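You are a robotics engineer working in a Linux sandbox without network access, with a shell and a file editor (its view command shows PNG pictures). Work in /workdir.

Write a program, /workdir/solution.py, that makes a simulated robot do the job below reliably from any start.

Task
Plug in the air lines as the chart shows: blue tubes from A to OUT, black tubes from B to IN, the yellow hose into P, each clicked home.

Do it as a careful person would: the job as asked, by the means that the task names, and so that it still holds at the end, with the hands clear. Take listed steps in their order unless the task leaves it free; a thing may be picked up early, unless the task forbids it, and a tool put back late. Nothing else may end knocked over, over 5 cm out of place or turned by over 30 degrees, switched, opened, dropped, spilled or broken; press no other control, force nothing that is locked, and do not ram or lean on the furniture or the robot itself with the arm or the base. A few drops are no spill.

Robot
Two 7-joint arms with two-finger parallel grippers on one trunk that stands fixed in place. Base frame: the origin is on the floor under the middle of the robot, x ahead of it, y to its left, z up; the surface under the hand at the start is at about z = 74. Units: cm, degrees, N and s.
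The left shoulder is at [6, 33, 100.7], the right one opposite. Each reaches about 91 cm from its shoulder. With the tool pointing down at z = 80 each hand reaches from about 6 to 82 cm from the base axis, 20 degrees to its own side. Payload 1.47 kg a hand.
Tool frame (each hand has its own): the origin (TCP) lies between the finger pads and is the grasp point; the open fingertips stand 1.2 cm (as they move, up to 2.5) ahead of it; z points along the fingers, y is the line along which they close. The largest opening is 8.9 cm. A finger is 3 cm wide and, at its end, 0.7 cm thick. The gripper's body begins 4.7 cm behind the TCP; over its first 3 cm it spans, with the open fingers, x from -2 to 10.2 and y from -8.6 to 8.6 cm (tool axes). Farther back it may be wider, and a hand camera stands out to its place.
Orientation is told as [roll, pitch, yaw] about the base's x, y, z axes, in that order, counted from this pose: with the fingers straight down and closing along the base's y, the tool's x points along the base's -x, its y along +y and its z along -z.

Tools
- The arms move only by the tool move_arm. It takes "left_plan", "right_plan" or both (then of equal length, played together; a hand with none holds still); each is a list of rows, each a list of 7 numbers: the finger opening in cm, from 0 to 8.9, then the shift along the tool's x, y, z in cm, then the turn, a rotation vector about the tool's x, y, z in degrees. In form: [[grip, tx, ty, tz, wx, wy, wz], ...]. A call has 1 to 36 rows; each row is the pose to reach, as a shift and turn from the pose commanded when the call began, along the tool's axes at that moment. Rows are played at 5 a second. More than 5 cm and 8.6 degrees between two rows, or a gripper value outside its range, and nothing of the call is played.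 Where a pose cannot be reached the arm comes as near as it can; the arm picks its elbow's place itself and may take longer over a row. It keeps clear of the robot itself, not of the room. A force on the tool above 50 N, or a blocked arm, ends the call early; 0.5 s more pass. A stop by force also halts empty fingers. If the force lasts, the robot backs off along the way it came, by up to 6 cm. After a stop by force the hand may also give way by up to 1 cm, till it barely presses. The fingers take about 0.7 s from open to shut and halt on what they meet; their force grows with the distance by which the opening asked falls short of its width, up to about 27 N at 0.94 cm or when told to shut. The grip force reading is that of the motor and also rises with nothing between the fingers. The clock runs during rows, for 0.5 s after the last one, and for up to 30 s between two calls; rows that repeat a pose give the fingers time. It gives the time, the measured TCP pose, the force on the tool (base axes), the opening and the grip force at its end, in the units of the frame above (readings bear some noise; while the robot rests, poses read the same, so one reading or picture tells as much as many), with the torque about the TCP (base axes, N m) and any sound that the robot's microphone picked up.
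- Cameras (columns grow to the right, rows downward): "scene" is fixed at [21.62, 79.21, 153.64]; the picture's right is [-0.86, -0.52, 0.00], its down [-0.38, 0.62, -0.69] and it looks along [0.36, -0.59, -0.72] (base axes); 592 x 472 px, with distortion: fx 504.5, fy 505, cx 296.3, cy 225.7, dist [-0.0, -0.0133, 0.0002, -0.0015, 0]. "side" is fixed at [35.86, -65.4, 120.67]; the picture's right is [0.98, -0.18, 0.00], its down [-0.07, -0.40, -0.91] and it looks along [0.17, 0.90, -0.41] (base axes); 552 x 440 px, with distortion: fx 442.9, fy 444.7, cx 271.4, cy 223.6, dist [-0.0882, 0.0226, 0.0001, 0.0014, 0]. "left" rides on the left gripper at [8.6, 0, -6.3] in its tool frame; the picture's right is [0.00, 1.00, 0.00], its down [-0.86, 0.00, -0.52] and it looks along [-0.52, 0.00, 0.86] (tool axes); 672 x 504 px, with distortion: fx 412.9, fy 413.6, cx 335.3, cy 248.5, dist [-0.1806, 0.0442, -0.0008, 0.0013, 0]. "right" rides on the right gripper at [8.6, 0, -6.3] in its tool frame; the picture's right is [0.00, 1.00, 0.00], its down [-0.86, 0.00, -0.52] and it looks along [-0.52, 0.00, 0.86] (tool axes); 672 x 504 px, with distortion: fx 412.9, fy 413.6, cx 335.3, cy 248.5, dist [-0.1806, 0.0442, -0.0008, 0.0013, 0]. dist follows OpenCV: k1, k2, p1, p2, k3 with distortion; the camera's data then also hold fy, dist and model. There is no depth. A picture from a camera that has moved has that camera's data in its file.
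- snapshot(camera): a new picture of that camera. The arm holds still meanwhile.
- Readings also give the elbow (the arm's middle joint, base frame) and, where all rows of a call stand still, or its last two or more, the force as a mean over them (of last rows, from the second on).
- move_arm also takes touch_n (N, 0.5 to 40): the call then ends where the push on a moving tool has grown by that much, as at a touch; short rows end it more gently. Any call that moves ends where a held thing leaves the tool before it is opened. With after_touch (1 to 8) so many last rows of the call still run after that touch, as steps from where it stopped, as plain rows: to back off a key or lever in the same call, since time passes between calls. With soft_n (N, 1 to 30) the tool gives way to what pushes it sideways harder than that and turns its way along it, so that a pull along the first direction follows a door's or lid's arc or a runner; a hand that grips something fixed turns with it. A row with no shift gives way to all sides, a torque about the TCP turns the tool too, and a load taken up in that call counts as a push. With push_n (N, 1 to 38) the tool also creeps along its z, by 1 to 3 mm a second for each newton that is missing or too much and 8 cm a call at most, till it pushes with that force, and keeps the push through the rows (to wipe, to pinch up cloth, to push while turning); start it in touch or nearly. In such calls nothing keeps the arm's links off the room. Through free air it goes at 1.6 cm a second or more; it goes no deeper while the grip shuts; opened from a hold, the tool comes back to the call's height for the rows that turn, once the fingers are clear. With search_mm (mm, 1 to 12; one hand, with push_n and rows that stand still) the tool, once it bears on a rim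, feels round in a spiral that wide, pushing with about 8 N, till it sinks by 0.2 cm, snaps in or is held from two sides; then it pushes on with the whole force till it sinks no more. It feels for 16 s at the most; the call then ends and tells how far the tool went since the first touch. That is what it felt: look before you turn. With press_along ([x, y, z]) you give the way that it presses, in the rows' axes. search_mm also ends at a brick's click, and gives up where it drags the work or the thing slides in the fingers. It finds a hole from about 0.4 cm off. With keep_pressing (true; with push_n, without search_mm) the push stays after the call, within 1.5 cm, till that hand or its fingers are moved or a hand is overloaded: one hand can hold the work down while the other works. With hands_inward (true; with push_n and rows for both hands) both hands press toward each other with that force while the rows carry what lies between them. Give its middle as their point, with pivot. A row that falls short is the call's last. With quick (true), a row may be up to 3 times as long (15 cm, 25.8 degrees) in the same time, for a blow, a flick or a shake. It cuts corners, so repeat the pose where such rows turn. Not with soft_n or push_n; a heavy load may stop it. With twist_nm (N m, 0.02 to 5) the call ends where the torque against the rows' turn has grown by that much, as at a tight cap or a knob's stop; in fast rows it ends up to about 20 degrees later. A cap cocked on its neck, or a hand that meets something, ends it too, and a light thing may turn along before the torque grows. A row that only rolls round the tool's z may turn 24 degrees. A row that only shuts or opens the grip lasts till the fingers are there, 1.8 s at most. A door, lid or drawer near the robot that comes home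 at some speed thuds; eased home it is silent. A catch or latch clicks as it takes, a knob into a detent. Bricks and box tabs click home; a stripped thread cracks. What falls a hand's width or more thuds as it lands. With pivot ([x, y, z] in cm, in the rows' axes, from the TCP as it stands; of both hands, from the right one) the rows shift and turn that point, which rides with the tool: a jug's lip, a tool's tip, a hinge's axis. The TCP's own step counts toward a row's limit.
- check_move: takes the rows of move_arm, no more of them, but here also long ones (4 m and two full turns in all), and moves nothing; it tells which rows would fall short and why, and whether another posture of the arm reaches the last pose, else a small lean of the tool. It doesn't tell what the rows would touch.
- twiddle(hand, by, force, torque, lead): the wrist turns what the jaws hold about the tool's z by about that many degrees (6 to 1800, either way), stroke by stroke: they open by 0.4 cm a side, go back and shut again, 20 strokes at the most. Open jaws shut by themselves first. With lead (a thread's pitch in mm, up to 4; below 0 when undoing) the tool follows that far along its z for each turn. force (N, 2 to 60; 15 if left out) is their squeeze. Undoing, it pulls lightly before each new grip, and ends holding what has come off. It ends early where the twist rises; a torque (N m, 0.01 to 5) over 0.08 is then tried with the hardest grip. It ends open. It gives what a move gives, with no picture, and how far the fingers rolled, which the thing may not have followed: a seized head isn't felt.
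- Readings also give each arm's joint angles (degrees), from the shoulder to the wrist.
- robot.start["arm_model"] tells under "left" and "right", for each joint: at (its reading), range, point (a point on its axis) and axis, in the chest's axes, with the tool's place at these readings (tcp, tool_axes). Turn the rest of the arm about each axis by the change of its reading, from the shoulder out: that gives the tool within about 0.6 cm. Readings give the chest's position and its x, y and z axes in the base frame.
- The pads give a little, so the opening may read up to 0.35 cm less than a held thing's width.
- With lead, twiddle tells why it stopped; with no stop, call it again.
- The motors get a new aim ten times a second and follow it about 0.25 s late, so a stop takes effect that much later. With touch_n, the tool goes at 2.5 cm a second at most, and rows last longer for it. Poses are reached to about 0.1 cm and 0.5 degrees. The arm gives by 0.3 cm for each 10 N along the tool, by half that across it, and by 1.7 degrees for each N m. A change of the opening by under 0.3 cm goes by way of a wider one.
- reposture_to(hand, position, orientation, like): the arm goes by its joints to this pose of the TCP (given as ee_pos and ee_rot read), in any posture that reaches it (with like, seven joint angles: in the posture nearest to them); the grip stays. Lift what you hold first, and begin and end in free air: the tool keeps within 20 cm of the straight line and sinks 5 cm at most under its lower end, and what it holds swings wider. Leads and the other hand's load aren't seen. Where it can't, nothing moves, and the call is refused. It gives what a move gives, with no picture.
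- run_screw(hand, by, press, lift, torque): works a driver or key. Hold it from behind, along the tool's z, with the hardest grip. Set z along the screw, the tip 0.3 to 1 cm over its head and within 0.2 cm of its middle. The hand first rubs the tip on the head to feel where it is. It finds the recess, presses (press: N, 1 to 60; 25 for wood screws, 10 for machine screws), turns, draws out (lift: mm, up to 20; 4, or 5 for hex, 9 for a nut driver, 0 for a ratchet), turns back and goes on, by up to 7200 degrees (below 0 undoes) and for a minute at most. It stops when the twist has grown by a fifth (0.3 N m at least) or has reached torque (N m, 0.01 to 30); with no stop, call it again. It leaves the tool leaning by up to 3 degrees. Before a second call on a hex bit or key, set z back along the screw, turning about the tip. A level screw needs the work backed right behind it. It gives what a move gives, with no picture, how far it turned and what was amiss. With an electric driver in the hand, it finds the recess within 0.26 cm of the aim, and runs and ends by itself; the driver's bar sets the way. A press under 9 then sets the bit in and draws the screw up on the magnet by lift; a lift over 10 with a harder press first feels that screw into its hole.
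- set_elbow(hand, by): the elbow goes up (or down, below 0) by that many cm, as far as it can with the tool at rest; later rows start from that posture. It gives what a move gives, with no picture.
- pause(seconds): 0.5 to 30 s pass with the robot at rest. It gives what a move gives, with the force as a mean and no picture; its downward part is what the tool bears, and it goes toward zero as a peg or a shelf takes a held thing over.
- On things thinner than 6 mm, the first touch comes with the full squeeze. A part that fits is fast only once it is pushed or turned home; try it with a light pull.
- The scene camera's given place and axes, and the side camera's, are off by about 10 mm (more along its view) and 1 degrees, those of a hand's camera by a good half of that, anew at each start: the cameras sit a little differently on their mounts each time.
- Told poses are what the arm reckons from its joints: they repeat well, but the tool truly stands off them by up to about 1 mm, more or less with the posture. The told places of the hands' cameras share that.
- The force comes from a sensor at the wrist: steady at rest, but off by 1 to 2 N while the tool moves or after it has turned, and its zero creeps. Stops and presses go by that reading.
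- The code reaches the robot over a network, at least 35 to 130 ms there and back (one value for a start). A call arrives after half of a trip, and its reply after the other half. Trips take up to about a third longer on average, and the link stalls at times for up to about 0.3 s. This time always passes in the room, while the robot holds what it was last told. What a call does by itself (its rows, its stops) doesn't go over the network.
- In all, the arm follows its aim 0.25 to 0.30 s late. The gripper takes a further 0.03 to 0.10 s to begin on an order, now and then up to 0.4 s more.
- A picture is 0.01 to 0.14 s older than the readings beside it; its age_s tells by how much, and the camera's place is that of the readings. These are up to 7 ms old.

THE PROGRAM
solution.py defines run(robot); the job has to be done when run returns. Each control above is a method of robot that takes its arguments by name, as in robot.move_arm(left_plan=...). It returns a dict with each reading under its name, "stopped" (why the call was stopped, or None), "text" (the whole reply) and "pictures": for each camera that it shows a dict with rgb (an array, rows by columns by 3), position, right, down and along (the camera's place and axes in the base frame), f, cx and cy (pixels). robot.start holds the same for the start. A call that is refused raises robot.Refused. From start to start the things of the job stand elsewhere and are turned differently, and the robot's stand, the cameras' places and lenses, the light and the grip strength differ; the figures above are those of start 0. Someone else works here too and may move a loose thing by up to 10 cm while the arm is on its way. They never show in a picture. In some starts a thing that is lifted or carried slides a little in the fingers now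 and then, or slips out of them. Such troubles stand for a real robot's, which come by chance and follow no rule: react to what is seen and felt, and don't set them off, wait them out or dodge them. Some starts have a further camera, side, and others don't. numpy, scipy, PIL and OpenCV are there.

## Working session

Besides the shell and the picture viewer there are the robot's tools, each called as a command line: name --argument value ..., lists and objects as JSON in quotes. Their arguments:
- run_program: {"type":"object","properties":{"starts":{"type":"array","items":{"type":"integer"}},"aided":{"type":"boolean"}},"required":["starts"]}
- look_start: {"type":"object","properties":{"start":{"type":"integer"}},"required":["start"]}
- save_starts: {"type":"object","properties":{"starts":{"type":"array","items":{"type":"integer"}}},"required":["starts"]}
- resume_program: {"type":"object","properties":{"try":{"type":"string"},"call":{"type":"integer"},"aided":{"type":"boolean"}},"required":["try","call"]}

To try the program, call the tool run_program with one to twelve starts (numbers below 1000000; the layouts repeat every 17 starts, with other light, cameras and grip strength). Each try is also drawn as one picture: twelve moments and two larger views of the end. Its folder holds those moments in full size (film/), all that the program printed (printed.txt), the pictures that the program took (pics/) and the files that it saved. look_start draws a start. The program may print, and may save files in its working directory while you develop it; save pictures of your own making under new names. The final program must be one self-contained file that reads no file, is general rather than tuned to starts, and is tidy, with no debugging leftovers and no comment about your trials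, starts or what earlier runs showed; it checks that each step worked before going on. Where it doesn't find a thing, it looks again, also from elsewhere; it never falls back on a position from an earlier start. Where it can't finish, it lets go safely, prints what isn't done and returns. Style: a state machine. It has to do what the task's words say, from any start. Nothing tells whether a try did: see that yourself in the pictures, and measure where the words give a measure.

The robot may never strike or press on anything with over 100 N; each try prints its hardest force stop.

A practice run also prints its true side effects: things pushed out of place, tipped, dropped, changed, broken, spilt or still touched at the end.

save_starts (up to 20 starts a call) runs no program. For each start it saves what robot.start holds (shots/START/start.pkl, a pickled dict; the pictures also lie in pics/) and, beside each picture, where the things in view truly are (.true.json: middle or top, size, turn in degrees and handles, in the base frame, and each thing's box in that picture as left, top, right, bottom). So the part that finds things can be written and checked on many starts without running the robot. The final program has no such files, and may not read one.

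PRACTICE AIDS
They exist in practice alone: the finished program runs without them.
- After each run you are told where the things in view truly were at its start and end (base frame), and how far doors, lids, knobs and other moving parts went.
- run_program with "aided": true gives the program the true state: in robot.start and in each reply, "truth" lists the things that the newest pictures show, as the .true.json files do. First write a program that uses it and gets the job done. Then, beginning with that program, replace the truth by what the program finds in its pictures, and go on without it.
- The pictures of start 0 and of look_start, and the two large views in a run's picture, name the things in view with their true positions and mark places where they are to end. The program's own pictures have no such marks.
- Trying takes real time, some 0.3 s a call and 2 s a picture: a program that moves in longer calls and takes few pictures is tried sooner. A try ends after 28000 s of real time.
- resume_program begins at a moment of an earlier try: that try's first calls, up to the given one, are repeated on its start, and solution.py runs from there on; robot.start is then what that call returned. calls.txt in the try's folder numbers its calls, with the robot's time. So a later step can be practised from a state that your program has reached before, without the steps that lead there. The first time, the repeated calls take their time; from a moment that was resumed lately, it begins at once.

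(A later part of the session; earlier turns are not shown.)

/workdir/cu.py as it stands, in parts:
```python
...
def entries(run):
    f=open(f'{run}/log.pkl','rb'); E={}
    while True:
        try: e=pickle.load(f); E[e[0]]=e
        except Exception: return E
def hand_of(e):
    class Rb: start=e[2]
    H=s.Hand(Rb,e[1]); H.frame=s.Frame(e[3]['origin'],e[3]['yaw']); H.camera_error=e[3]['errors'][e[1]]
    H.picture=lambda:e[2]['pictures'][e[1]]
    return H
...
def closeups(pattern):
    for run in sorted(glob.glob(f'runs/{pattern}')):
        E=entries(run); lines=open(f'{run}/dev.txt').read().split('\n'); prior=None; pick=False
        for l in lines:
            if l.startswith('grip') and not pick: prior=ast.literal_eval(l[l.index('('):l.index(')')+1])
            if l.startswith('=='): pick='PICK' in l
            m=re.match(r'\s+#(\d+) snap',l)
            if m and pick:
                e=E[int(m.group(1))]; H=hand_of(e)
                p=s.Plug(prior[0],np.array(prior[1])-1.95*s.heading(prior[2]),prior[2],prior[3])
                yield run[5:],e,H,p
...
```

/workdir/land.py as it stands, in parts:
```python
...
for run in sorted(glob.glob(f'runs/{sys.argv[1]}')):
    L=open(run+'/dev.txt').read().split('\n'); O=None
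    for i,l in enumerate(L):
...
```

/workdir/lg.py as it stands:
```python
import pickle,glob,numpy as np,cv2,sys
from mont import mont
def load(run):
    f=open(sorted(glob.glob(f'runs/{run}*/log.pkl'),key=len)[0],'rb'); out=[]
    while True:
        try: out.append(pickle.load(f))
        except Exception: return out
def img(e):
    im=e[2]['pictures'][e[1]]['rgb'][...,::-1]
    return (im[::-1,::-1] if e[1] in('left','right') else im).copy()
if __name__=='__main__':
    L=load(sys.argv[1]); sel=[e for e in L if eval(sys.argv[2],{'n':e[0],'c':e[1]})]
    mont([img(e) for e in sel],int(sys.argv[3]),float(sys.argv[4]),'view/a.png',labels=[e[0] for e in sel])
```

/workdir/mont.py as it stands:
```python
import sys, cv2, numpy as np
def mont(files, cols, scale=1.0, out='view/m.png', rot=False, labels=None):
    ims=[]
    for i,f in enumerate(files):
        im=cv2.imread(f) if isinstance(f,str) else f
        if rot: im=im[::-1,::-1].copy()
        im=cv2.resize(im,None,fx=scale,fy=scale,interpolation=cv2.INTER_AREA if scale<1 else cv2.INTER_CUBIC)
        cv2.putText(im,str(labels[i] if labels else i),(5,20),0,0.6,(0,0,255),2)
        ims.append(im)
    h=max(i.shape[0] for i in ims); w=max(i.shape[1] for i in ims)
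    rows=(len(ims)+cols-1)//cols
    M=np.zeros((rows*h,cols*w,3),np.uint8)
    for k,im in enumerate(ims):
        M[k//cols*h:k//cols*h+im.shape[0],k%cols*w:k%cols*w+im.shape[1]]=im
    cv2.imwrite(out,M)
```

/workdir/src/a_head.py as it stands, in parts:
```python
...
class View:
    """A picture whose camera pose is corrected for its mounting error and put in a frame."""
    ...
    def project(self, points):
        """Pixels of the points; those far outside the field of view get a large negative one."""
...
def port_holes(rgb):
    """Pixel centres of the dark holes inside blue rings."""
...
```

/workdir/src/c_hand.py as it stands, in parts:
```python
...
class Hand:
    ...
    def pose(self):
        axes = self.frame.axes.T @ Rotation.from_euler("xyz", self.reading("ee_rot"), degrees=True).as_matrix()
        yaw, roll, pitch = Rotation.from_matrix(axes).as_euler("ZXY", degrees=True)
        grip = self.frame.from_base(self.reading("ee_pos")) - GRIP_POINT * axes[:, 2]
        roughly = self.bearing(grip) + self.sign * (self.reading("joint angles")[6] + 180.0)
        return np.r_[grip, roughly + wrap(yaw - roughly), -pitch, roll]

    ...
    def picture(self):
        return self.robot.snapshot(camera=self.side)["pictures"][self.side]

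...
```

```bash
cd /workdir && python3 sh.py 023_start12 -t | cut -c1-230 | grep -v '^seen' | sed -n '/pusher OUT/,$p' | head -90; python3 ins.py '023_start12'
```

```text
grip left ('blue', [-28.6, 34.7], 108, 0.51) 1.05 0.0 0.0 room 1.15 strain 0.0 -> pusher OUT depth -0.06
== PICK  # 142
  #144 snap left  
grip left ('blue', [-28.6, 34.7], 108, 0.51) 1.05 0.0 0.0 room 1.15 strain 0.0 -> pusher OUT depth -0.05
== CARRY  # 148
  #150 snap left  blu(-5,33,10.1|-2,94)
== INSERT  # 150
== SURVEY  # 157
  #160 snap left  blu(-1,33,5.8|0,90)
  #162 snap left  
  #165 snap left  
== CHOOSE  # 165
grip left ('black', [-18.0, 48.1], 88, 0.5) 1.05 0.0 0.0 room 1.15 strain 0.0 -> 2B depth -0.05
== PICK  # 165
  #167 snap left  
grip left ('black', [-18.0, 48.1], 88, 0.5) 1.05 0.0 0.0 room 1.15 strain 0.0 -> 2B depth -0.05
== LAY_OUT  # 171
landing [-21.5 -35.3]
  #175 snap left  bla(-20,-35,0.7|-73,90) bla(-4,-5,10.0|0,90)
== INSERT  # 175
== SURVEY  # 182
  #186 snap right  bla(-1,-5,5.8|1,89)
== CHOOSE  # 186
grip right ('black', [-19.9, -35.3], -74, 0.79) 1.05 0.0 0.0 room 1.07 strain 0.0 -> lifter IN depth -0.05
== PICK  # 186
  #188 snap right  
grip right ('black', [-19.9, -35.3], -74, 0.79) 1.05 0.0 0.0 room 1.07 strain 0.0 -> lifter IN depth -0.07
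== CARRY  # 192
  #194 snap right  bla(-5,-33,10.0|-1,90)
== INSERT  # 194
== SURVEY  # 201
  #206 snap left  bla(-1,-33,5.8|0,90)
  #208 snap left  
  #211 snap left  
== CHOOSE  # 211
grip left ('black', [-11.8, 30.1], 88, 0.64) -2.4 0 0 room 0.27 strain 0.0 -> ('black', [-17.8, 30.1], 88, 0.64) depth -0.07
== PICK  # 211
  #213 snap left  
grip left ('black', [-11.8, 30.1], 88, 0.64) -2.4 0 0 room 0.27 strain 0.0 -> ('black', [-17.8, 30.1], 88, 0.64) depth -0.08
== PUT_DOWN  # 217
== SURVEY  # 221
  #224 snap left  blu(-1,5,5.8|-2,90) blu(-11,38,0.7|61,90) bla(-12,-13,0.7|-73,90) bla(-18,30,0.7|87,90)
  #226 snap left  
  #229 snap left  
== CHOOSE  # 229
grip left ('black', [-18.0, 30.2], 88, 0.63) -2.4 0 0 room 0.41 strain 0.0 -> ('black', [-24.0, 30.2], 88, 0.63) depth -0.08
== PICK  # 229
  #231 snap left  
grip left ('black', [-18.0, 30.2], 88, 0.63) -2.4 0 0 room 0.41 strain 0.0 -> ('black', [-24.0, 30.2], 88, 0.63) depth 0.41
== PUT_DOWN  # 235
== SURVEY  # 239
  #242 snap left  blu(-1,5,5.8|-3,91) blu(-16,36,0.7|61,90) bla(-12,-12,0.7|-62,90) bla(-23,30,0.7|85,90)
  #244 snap left  
  #246 snap left  
== CHOOSE  # 246
grip left ('black', [-23.4, 30.0], 86, 0.68) 1.05 0.0 0.0 room 0.66 strain 0.0 -> 1B depth 0.41
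== PICK  # 246
  #248 snap left  
grip left ('black', [-23.4, 30.0], 86, 0.68) 1.05 0.0 0.0 room 0.66 strain 0.0 -> 1B depth -0.03
== LAY_OUT  # 252
landing [-21.5  40.1]
  #257 snap left  blu(-16,36,0.7|60,90) bla(-18,43,0.7|81,90) bla(-4,10,10.0|0,90)
== INSERT  # 257
== SURVEY  # 264
  #266 snap left  blu(-16,36,0.7|61,90) bla(-18,43,0.7|79,90) bla(-1,10,5.8|0,89)
== CHOOSE  # 266
grip left ('black', [-18.0, 43.2], 76, 0.54) 1.05 0.0 0.0 room 1.02 strain 0.0 -> pusher IN depth -0.03
== PICK  # 266
  #268 snap left  
grip left ('black', [-18.0, 43.2], 76, 0.54) 1.05 0.0 0.0 room 1.02 strain 0.0 -> pusher IN depth -0.03
== CARRY  # 272
  #274 snap left  bla(-5,21,10.0|-1,91) bla(-1,10,5.8|0,90)
== INSERT  # 274
== SURVEY  # 281
  #284 snap left  bla(-1,21,5.8|0,90)
  #286 snap left  
  #289 snap left  
== CHOOSE  # 289
grip left ('yellow', [-27.2, -26.7], 75, 0.77) 1.05 0.0 0.0 room 1.15 strain 0.0 -> P depth -0.03
== PICK  # 289
  #291 snap left  
grip left ('yellow', [-27.2, -26.7], 75, 0.77) 1.05 0.0 0.0 room 1.15 strain 0.0 -> P depth -0.15
== CARRY  # 295
  #297 snap left  yel(-5,-0,10.1|1,90)
== INSERT  # 297
== SURVEY  # 304
== FINISH  # 304
023_start12 88 2A          CLICK x=-1.99 dyz=-0.10,0.17 rot [0.2, 2.3, 0.0] went [0.9, -0.03, 0.06] dt=3.8 pull 2.69 held ([1.01, 0.11, -1.92], 1, 90)
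023_start12 108 lifter OUT  CLICK x=-2.10 dyz=0.04,0.03 rot [-0.6, 2.5, -0.1] went [0.87, 0.01, 0.06] dt=3.7 pull 6.01 held ([1.11, 0.05, -1.75], -1, 91)
023_start12 136 1A          CLICK x=-1.85 dyz=-0.04,0.07 rot [0.2, 2.8, -0.2] went [0.89, -0.01, 0.06] dt=3.9 pull 2.91 held ([0.91, 0.03, -1.89], 0, 90)
023_start12 153 pusher OUT  CLICK x=-1.87 dyz=-0.03,-0.04 rot [14.5, 3.5, 0.8] went [0.99, -0.04, 0.16] dt=4.5 pull 3.74 held ([0.92, 0.38, -1.72], -2, 94)
023_start12 178 2B          CLICK x=-2.09 dyz=-0.19,0.25 rot [1.5, 3.2, -0.1] went [0.74, -0.04, 0.11] dt=6.8 pull 3.08 held ([1.08, 0.07, -1.86], 0, 90)
023_start12 197 lifter IN   CLICK x=-1.93 dyz=0.05,0.01 rot [-0.2, 3.5, -0.2] went [0.8, 0.0, 0.0] dt=4.6 pull 6.89 held ([1.03, -0.02, -1.87], -1, 90)
023_start12 260 1B          CLICK x=-2.07 dyz=0.04,0.17 rot [0.0, 3.1, -0.3] went [0.92, 0.02, 0.06] dt=3.8 pull 3.96 held ([1.09, 0.08, -1.92], 0, 90)
023_start12 277 pusher IN   CLICK x=-1.91 dyz=-0.01,0.07 rot [0.5, 2.7, -0.3] went [0.96, 0.0, 0.07] dt=4.1 pull 4.44 held ([0.99, 0.02, -1.84], -1, 91)
023_start12 300 P           CLICK x=-1.88 dyz=-0.08,0.08 rot [0.4, 1.6, 0.6] went [0.91, -0.04, 0.01] dt=3.5 pull 5.41 held ([0.89, 0.03, -1.74], 1, 90)
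```

View /workdir/runs/023_start12/film.png

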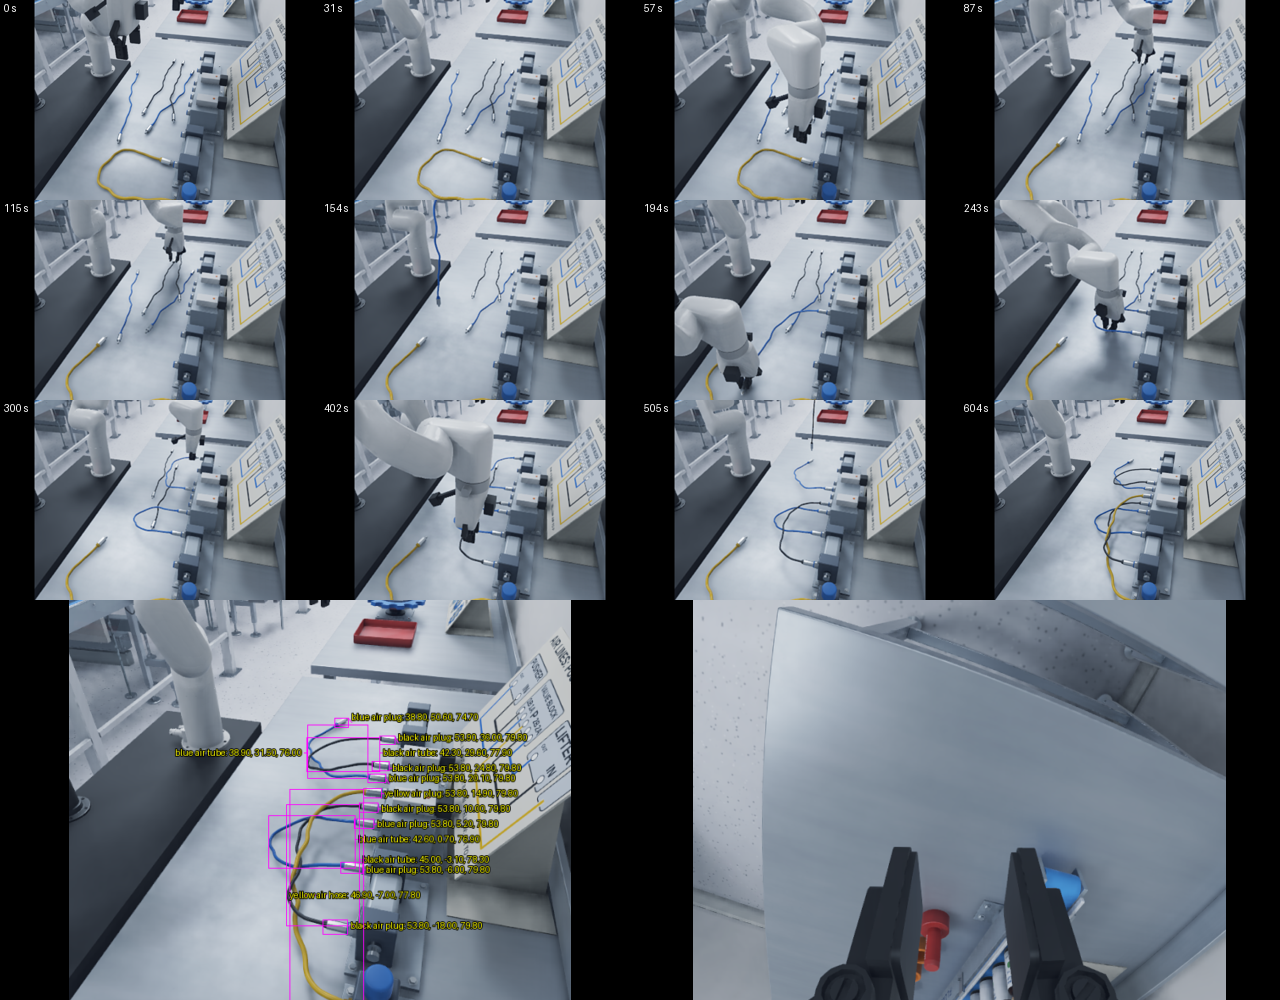

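```bash
cd /workdir && python3 sh.py 023_start12 209 240 -m | cut -c1-260; python3 sh.py 023_start12 0 215 -t | grep -v '^==' | cut -c1-250 | grep 'grip\|landing\|snap left  .*bla'; python3 lg.py 023_start12 "n in (208,211,213,226,229,231)" 3 0.8
```

```text
  #209 t=421.0 l n=15 [38.03, 50.61, 106.95] [0.0, -0.3, 89.9] F [0.2, 0.0, -0.2] w 8.87 0.1 q [16, -28, -35, 121, -16, 83, -103]
  #210 t=422.7 l n=0 [38.05, 50.6, 106.91] [-0.2, -0.2, 89.8] F [0.0, 0.0, -0.1] w 8.87 0.1 q [-27, -22, -1, 122, -1, 80, -118]
seen [('yellow', [-27.2, -26.6], 74, 0.79), ('black', [-11.8, 30.1], 88, 0.64)]
== CHOOSE  # 211
grip left ('black', [-11.8, 30.1], 88, 0.64) -2.4 0 0 room 0.27 strain 0.0 -> ('black', [-17.8, 30.1], 88, 0.64) depth -0.07
== PICK  # 211
  #212 t=426.3 l n=7 [43.02, 40.73, 89.12] [0.4, -0.2, 88.5] F [0.3, -0.1, -0.1] w 2.75 0.0 q [-19, -11, 8, 142, 2, 49, -104]
  #214 t=427.8 l n=4 [43.06, 40.77, 79.19] [0.0, 0.2, 88.6] F [0.0, 0.0, -0.1] w 2.75 0.0 q [-19, 3, 7, 148, 0, 30, -103]
  #215 t=429.0 l n=3 [43.03, 40.76, 77.57] [-0.2, 0.2, 88.1] F [0.1, 0.0, -0.1] w 2.75 0.1 q [-19, 5, 7, 148, -1, 26, -103]
  #216 t=430.8 l n=7 [43.09, 40.77, 76.54] [-0.2, 0.2, 88.1] F [-0.1, 0.0, 0.3] w 2.75 0.1 q [-19, 7, 7, 148, -2, 25, -103] the force on the tool changed by as much as was asked{'stopped in row 6 (left hand)': "the force on the to
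  #217 t=432.4 l n=3 [43.08, 40.76, 76.54] [-0.2, 0.2, 88.1] F [-0.28, -0.18, 0.15] w 0.52 27.8 q [-19, 7, 7, 148, -2, 25, -103]
grip left ('black', [-11.8, 30.1], 88, 0.64) -2.4 0 0 room 0.27 strain 0.0 -> ('black', [-17.8, 30.1], 88, 0.64) depth -0.08
== PUT_DOWN  # 217
  #218 t=434.4 l n=7 [37.0, 40.78, 77.61] [-0.1, -0.3, 88.6] F [0.8, -0.5, -0.5] w 0.52 27.5 q [-20, -4, 6, 160, 0, 24, -106]  {'heard': 'pop'}
  #219 t=436.2 l n=6 [37.04, 40.72, 76.53] [-0.1, -0.3, 88.5] F [0.4, -0.2, 0.0] w 0.52 28.0 q [-20, -2, 6, 160, 0, 22, -105] the force on the tool changed by as much as was asked{'stopped in row 6 (left hand)': "the force on the 
  #220 t=437.8 l n=3 [37.02, 40.81, 76.55] [-0.1, -0.3, 88.5] F [0.06, -0.03, 0.08] w 4.99 0.0 q [-20, -2, 6, 160, 0, 22, -105]
  #221 t=439.6 l n=6 [37.0, 40.74, 89.08] [-0.3, -0.3, 88.5] F [-0.1, 0.2, -0.2] w 4.99 0.1 q [-18, -24, 4, 154, 2, 50, -107]
== SURVEY  # 221
  #222 t=443.3 l n=15 [29.5, -6.98, 110.92] [-0.1, 0.2, -0.5] F [-3.1, 2.5, 0.2] w 8.87 0.3 q [20, -3, 38, 96, 2, 86, -122]
  #223 t=444.9 l n=0 [29.53, -7.0, 110.89] [0.0, 0.2, -0.3] F [-3.3, 2.7, 0.1] w 8.87 0.1 q [55, -2, 4, 96, 0, 86, -121]
  #225 t=447.7 l n=10 [29.58, 21.07, 110.83] [-0.1, 0.2, -0.3] F [-3.5, 2.6, -0.1] w 8.87 0.0 q [48, -42, -13, 128, -8, 93, -142]
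  #227 t=451.4 l n=15 [38.07, 50.64, 106.98] [-0.1, -0.1, 90.0] F [0.0, 0.2, -0.1] w 8.87 0.0 q [16, -28, -35, 121, -16, 83, -103]
  #228 t=453.1 l n=0 [38.03, 50.64, 106.95] [-0.2, -0.1, 89.9] F [-0.5, 0.1, 0.1] w 8.87 0.0 q [-27, -22, -1, 122, 0, 80, -118]
seen [('yellow', [-27.2, -26.6], 74, 0.78), ('blue', [-11.8, 37.9], 64, 0.66), ('black', [-18.0, 30.2], 88, 0.63)]
== CHOOSE  # 229
grip left ('black', [-18.0, 30.2], 88, 0.63) -2.4 0 0 room 0.41 strain 0.0 -> ('black', [-24.0, 30.2], 88, 0.63) depth -0.08
== PICK  # 229
  #230 t=456.9 l n=7 [36.92, 40.87, 89.09] [0.3, -0.1, 88.6] F [-0.2, 0.2, -0.5] w 2.84 0.0 q [-20, -24, 6, 153, 3, 51, -108]
  #232 t=458.3 l n=4 [36.77, 40.82, 79.17] [0.0, 0.3, 88.1] F [-0.3, -0.1, 0.0] w 2.84 0.1 q [-19, -8, 5, 160, 2, 28, -108]
  #233 t=459.5 l n=3 [36.97, 40.87, 77.65] [0.0, -0.2, 88.7] F [0.0, 0.0, -0.1] w 2.84 0.0 q [-20, -4, 6, 160, 0, 24, -106]
  #234 t=461.0 l n=7 [36.96, 40.86, 76.98] [0.0, -0.2, 88.7] F [0.0, 0.1, 0.7] w 2.84 0.4 q [-20, -3, 6, 160, 0, 23, -106] the force on the tool changed by as much as was asked{'stopped in row 5 (left hand)': "the force on the too
  #235 t=467.0 l n=3 [36.95, 40.93, 77.03] [-0.2, -0.2, 88.6] F [-0.19, -0.55, 0.8] w 0.81 28.0 q [-20, -3, 6, 160, 0, 23, -106]
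grip left ('black', [-18.0, 30.2], 88, 0.63) -2.4 0 0 room 0.41 strain 0.0 -> ('black', [-24.0, 30.2], 88, 0.63) depth 0.41
== PUT_DOWN  # 235
  #236 t=469.0 l n=7 [31.08, 40.79, 77.69] [-0.4, 0.1, 88.3] F [4.4, -4.5, 0.8] w 0.72 27.6 q [-19, -15, 2, 171, 2, 24, -111]
  #237 t=470.4 l n=6 [31.1, 40.78, 77.21] [-0.5, 0.3, 88.4] F [4.5, -4.3, 1.0] w 0.72 27.7 q [-19, -14, 2, 171, 2, 22, -111] the force on the tool changed by as much as was asked{'stopped in row 4 (left hand)': "the force on the t
  #238 t=472.4 l n=3 [31.08, 40.74, 77.18] [-0.6, 0.5, 88.3] F [0.47, -0.26, 0.04] w 4.93 0.0 q [-19, -14, 2, 171, 3, 22, -111]
  #239 t=474.0 l n=5 [30.74, 40.89, 89.58] [-0.1, 0.1, 88.2] F [-0.1, 0.0, -0.2] w 4.93 0.1 q [-18, -39, 1, 163, 1, 56, -110]
== SURVEY  # 239
  #240 t=477.6 l n=15 [29.66, -7.05, 110.84] [0.0, 0.0, -0.1] F [-3.2, 2.7, 0.4] w 8.87 0.0 q [19, -3, 39, 96, 2, 86, -122]
  #23 snap left  blu(-22,-24,0.7|-79,90) blu(-30,20,0.7|101,90) bla(-17,-8,0.7|-94,90) bla(-14,37,0.7|86,90) blu(-13,-17,0.7|-103,90) blu(-3,26,0.7|81,90) bla(-5,-9,0.8|-76,87) bla(-9,36,0.7|87,90) yel(-3,-29,0.8|-7,90)
grip left ('yellow', [-2.9, -29.4], -6, 0.63) 1.05 0 0 room 1.01 strain 0.07 -> ('yellow', [-27.4, -27.4], 55, 0.63) depth 0.0
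grip left ('yellow', [-2.9, -29.4], -6, 0.63) 1.05 0 0 room 1.01 strain 0.07 -> ('yellow', [-27.4, -27.4], 55, 0.63) depth -0.16
grip left ('black', [-9.2, 35.3], 87, 0.7) 1.05 0 0 room 1.15 strain 0.0 -> ('black', [-12.0, 48.0], 90, 0.7) depth -0.16
grip left ('black', [-9.2, 35.3], 87, 0.7) 1.05 0 0 room 1.15 strain 0.0 -> ('black', [-12.0, 48.0], 90, 0.7) depth -0.05
  #55 snap left  blu(-13,-17,0.7|-104,90) blu(-3,27,0.7|80,90) bla(-5,4,0.8|-77,87) bla(-12,48,0.7|91,90)
grip left ('black', [-14.1, 36.3], 84, 0.69) 1.05 0 0 room 1.07 strain 0.0 -> ('black', [-18.0, 48.0], 90, 0.69) depth -0.05
grip left ('black', [-14.1, 36.3], 84, 0.69) 1.05 0 0 room 1.07 strain 0.0 -> ('black', [-18.0, 48.0], 90, 0.69) depth -0.05
  #71 snap left  bla(-17,4,0.7|-87,90) bla(-18,48,0.7|90,90)
grip left ('blue', [-30.3, 20.0], 104, 0.59) 1.05 0.0 0.0 room 1.15 strain 0.0 -> 2A depth -0.05
grip left ('blue', [-30.3, 20.0], 104, 0.59) 1.05 0.0 0.0 room 1.15 strain 0.0 -> 2A depth -0.07
landing [-21.5 -40.1]
grip right ('blue', [-18.8, -41.9], -80, 0.83) 1.05 0.0 0.0 room 1.05 strain 0.0 -> lifter OUT depth -0.07
grip right ('blue', [-18.8, -41.9], -80, 0.83) 1.05 0.0 0.0 room 1.05 strain 0.0 -> lifter OUT depth -0.09
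grip left ('blue', [-12.9, -16.6], -105, 0.8) 1.05 0.0 0.0 room 1.15 strain 0.0 -> 1A depth -0.09
grip left ('blue', [-12.9, -16.6], -105, 0.8) 1.05 0.0 0.0 room 1.15 strain 0.0 -> 1A depth -0.06
landing [-26.6  27.6]
  #133 snap left  blu(-1,-10,5.8|-1,90) blu(-5,5,9.9|0,90) blu(-29,35,0.7|97,90) bla(-12,-14,0.7|-90,90) bla(-12,30,0.7|88,90)
grip left ('blue', [-28.6, 34.7], 108, 0.51) 1.05 0.0 0.0 room 1.15 strain 0.0 -> pusher OUT depth -0.06
grip left ('blue', [-28.6, 34.7], 108, 0.51) 1.05 0.0 0.0 room 1.15 strain 0.0 -> pusher OUT depth -0.05
grip left ('black', [-18.0, 48.1], 88, 0.5) 1.05 0.0 0.0 room 1.15 strain 0.0 -> 2B depth -0.05
grip left ('black', [-18.0, 48.1], 88, 0.5) 1.05 0.0 0.0 room 1.15 strain 0.0 -> 2B depth -0.05
landing [-21.5 -35.3]
  #175 snap left  bla(-20,-35,0.7|-73,90) bla(-4,-5,10.0|0,90)
grip right ('black', [-19.9, -35.3], -74, 0.79) 1.05 0.0 0.0 room 1.07 strain 0.0 -> lifter IN depth -0.05
grip right ('black', [-19.9, -35.3], -74, 0.79) 1.05 0.0 0.0 room 1.07 strain 0.0 -> lifter IN depth -0.07
  #206 snap left  bla(-1,-33,5.8|0,90)
grip left ('black', [-11.8, 30.1], 88, 0.64) -2.4 0 0 room 0.27 strain 0.0 -> ('black', [-17.8, 30.1], 88, 0.64) depth -0.07
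```

View /workdir/view/a.png

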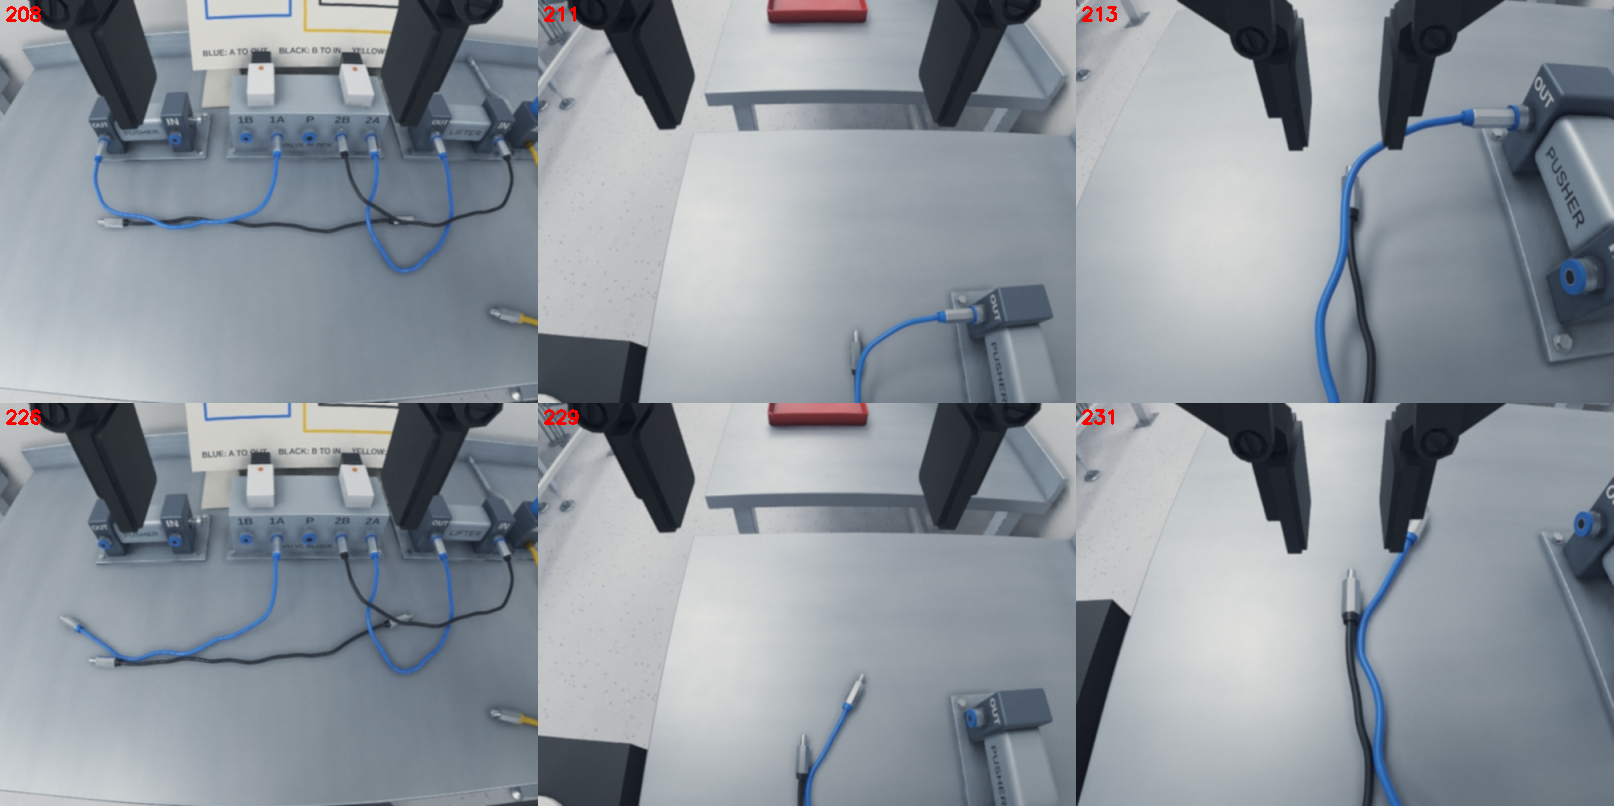

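```bash
cd /workdir && cat > t_empty.py <<'E'
import glob,re,ast,sys,numpy as np,solution as s,cu,collections,cv2
from multiprocessing import Pool
def one(run):
    E=cu.entries(run); out=[]; state=None
    for l in open(run+'/dev.txt'):
        if l.startswith('=='): state=l.split()[1]; filled=set(ast.literal_eval(l[l.index('['):]))
        m=re.match(r'\s+#(\d+) snap',l)
        if m and state=='SURVEY':
            n=int(m.group(1)); e=E[n]; H=cu.hand_of(e); V=s.View(H.picture(),H.camera_error,H.frame)
            F=set(filled)
            if run.endswith('023_start12') and n>217: F.discard('pusher OUT')
            holes=s.port_holes(V.rgb); P=V.project(s.PORT_MOUTHS)
            for port,p,M in zip(s.PORT_Y,P,s.PORT_MOUTHS):
                if not (10<p[0]<V.rgb.shape[1]-10 and 10<p[1]<V.rgb.shape[0]-10): continue
                d=np.linalg.norm(holes-p,axis=1).min()*np.linalg.norm(M-V.centre)/V.focal[0] if len(holes) else 99
                out.append((run[5:],n,port,port in F,d,tuple(np.round(V.centre/6).astype(int)*6),round(H.pose[3]/45)*45))
    return out
if __name__=='__main__':
    R=sum(Pool(8).map(one,sorted(glob.glob('runs/013*')+glob.glob('runs/023*'))),[])
    C=collections.defaultdict(lambda:[0,0,0,0])
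    for run,n,port,f,d,c,yaw in R:
        if yaw!=0: c='side'
        else: c=c[1]
        k=C[(str(c),port)]; k[2*f+1]+=1; k[2*f]+=d<0.5
        if f and d<0.8: print('false',run,n,port,round(d,2),c)
    for k in sorted(C): print(k,'empty seen %d/%d   filled seen as empty %d/%d'%tuple(C[k]))
    print(np.percentile([r[4] for r in R if not r[3] and r[4]<1],[50,90,99,100]))
E
python3 t_empty.py; grep -c pop runs/0[12]*/dev.txt | grep -v ':0'; cat runs/023*/dev.txt | grep -o "'heard': '[^']*'" | sort | uniq -c; grep '!!' runs/023*/dev.txt
```

```text
('-24', '1A') empty seen 19/76   filled seen as empty 0/52
('-24', '1B') empty seen 5/111   filled seen as empty 0/17
('-24', '2A') empty seen 41/49   filled seen as empty 0/79
('-24', '2B') empty seen 55/90   filled seen as empty 0/38
('-24', 'P') empty seen 107/128   filled seen as empty 0/0
('-24', 'lifter IN') empty seen 83/91   filled seen as empty 0/37
('-24', 'lifter OUT') empty seen 43/50   filled seen as empty 0/78
('-24', 'pusher IN') empty seen 0/90   filled seen as empty 0/10
('-30', '1A') empty seen 0/0   filled seen as empty 0/1
('-30', '2A') empty seen 0/0   filled seen as empty 0/1
('-30', '2B') empty seen 0/0   filled seen as empty 0/1
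('-30', 'P') empty seen 1/1   filled seen as empty 0/0
('-30', 'lifter IN') empty seen 0/0   filled seen as empty 0/1
('-30', 'lifter OUT') empty seen 0/0   filled seen as empty 0/1
('-6', '1A') empty seen 0/0   filled seen as empty 0/1
('-6', '1B') empty seen 1/1   filled seen as empty 0/0
('-6', '2A') empty seen 0/0   filled seen as empty 0/1
('-6', '2B') empty seen 0/0   filled seen as empty 0/1
('-6', 'P') empty seen 1/1   filled seen as empty 0/0
('-6', 'lifter IN') empty seen 0/0   filled seen as empty 0/1
('-6', 'lifter OUT') empty seen 0/0   filled seen as empty 0/1
('-6', 'pusher IN') empty seen 0/1   filled seen as empty 0/0
('-6', 'pusher OUT') empty seen 0/0   filled seen as empty 0/1
('0', '1A') empty seen 0/0   filled seen as empty 0/2
('0', '1B') empty seen 1/1   filled seen as empty 0/1
('0', '2A') empty seen 0/0   filled seen as empty 0/2
('0', '2B') empty seen 0/0   filled seen as empty 0/2
('0', 'P') empty seen 2/2   filled seen as empty 0/0
('0', 'lifter IN') empty seen 0/0   filled seen as empty 0/2
('0', 'lifter OUT') empty seen 0/0   filled seen as empty 0/2
('0', 'pusher IN') empty seen 0/2   filled seen as empty 0/0
('0', 'pusher OUT') empty seen 0/0   filled seen as empty 0/2
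('6', '1A') empty seen 65/76   filled seen as empty 0/50
('6', '1B') empty seen 75/110   filled seen as empty 0/16
('6', '2A') empty seen 26/49   filled seen as empty 0/77
('6', '2B') empty seen 63/90   filled seen as empty 0/36
('6', 'P') empty seen 118/126   filled seen as empty 0/0
('6', 'lifter IN') empty seen 1/91   filled seen as empty 0/35
('6', 'lifter OUT') empty seen 15/50   filled seen as empty 0/76
('6', 'pusher IN') empty seen 82/113   filled seen as empty 0/13
('6', 'pusher OUT') empty seen 8/79   filled seen as empty 0/47
('side', '1A') empty seen 0/4   filled seen as empty 0/9
('side', '1B') empty seen 0/10   filled seen as empty 0/4
('side', '2A') empty seen 2/2   filled seen as empty 0/11
('side', '2B') empty seen 1/4   filled seen as empty 0/9
('side', 'P') empty seen 1/17   filled seen as empty 0/0
('side', 'lifter IN') empty seen 27/30   filled seen as empty 0/0
('side', 'lifter OUT') empty seen 2/3   filled seen as empty 0/11
('side', 'pusher IN') empty seen 6/22   filled seen as empty 0/0
('side', 'pusher OUT') empty seen 91/98   filled seen as empty 0/65
[0.05878786 0.13416921 0.19714431 0.23699669]
runs/023_start12/dev.txt:1
      1 'heard': 'pop'
     72 'heard': 'snap'
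```

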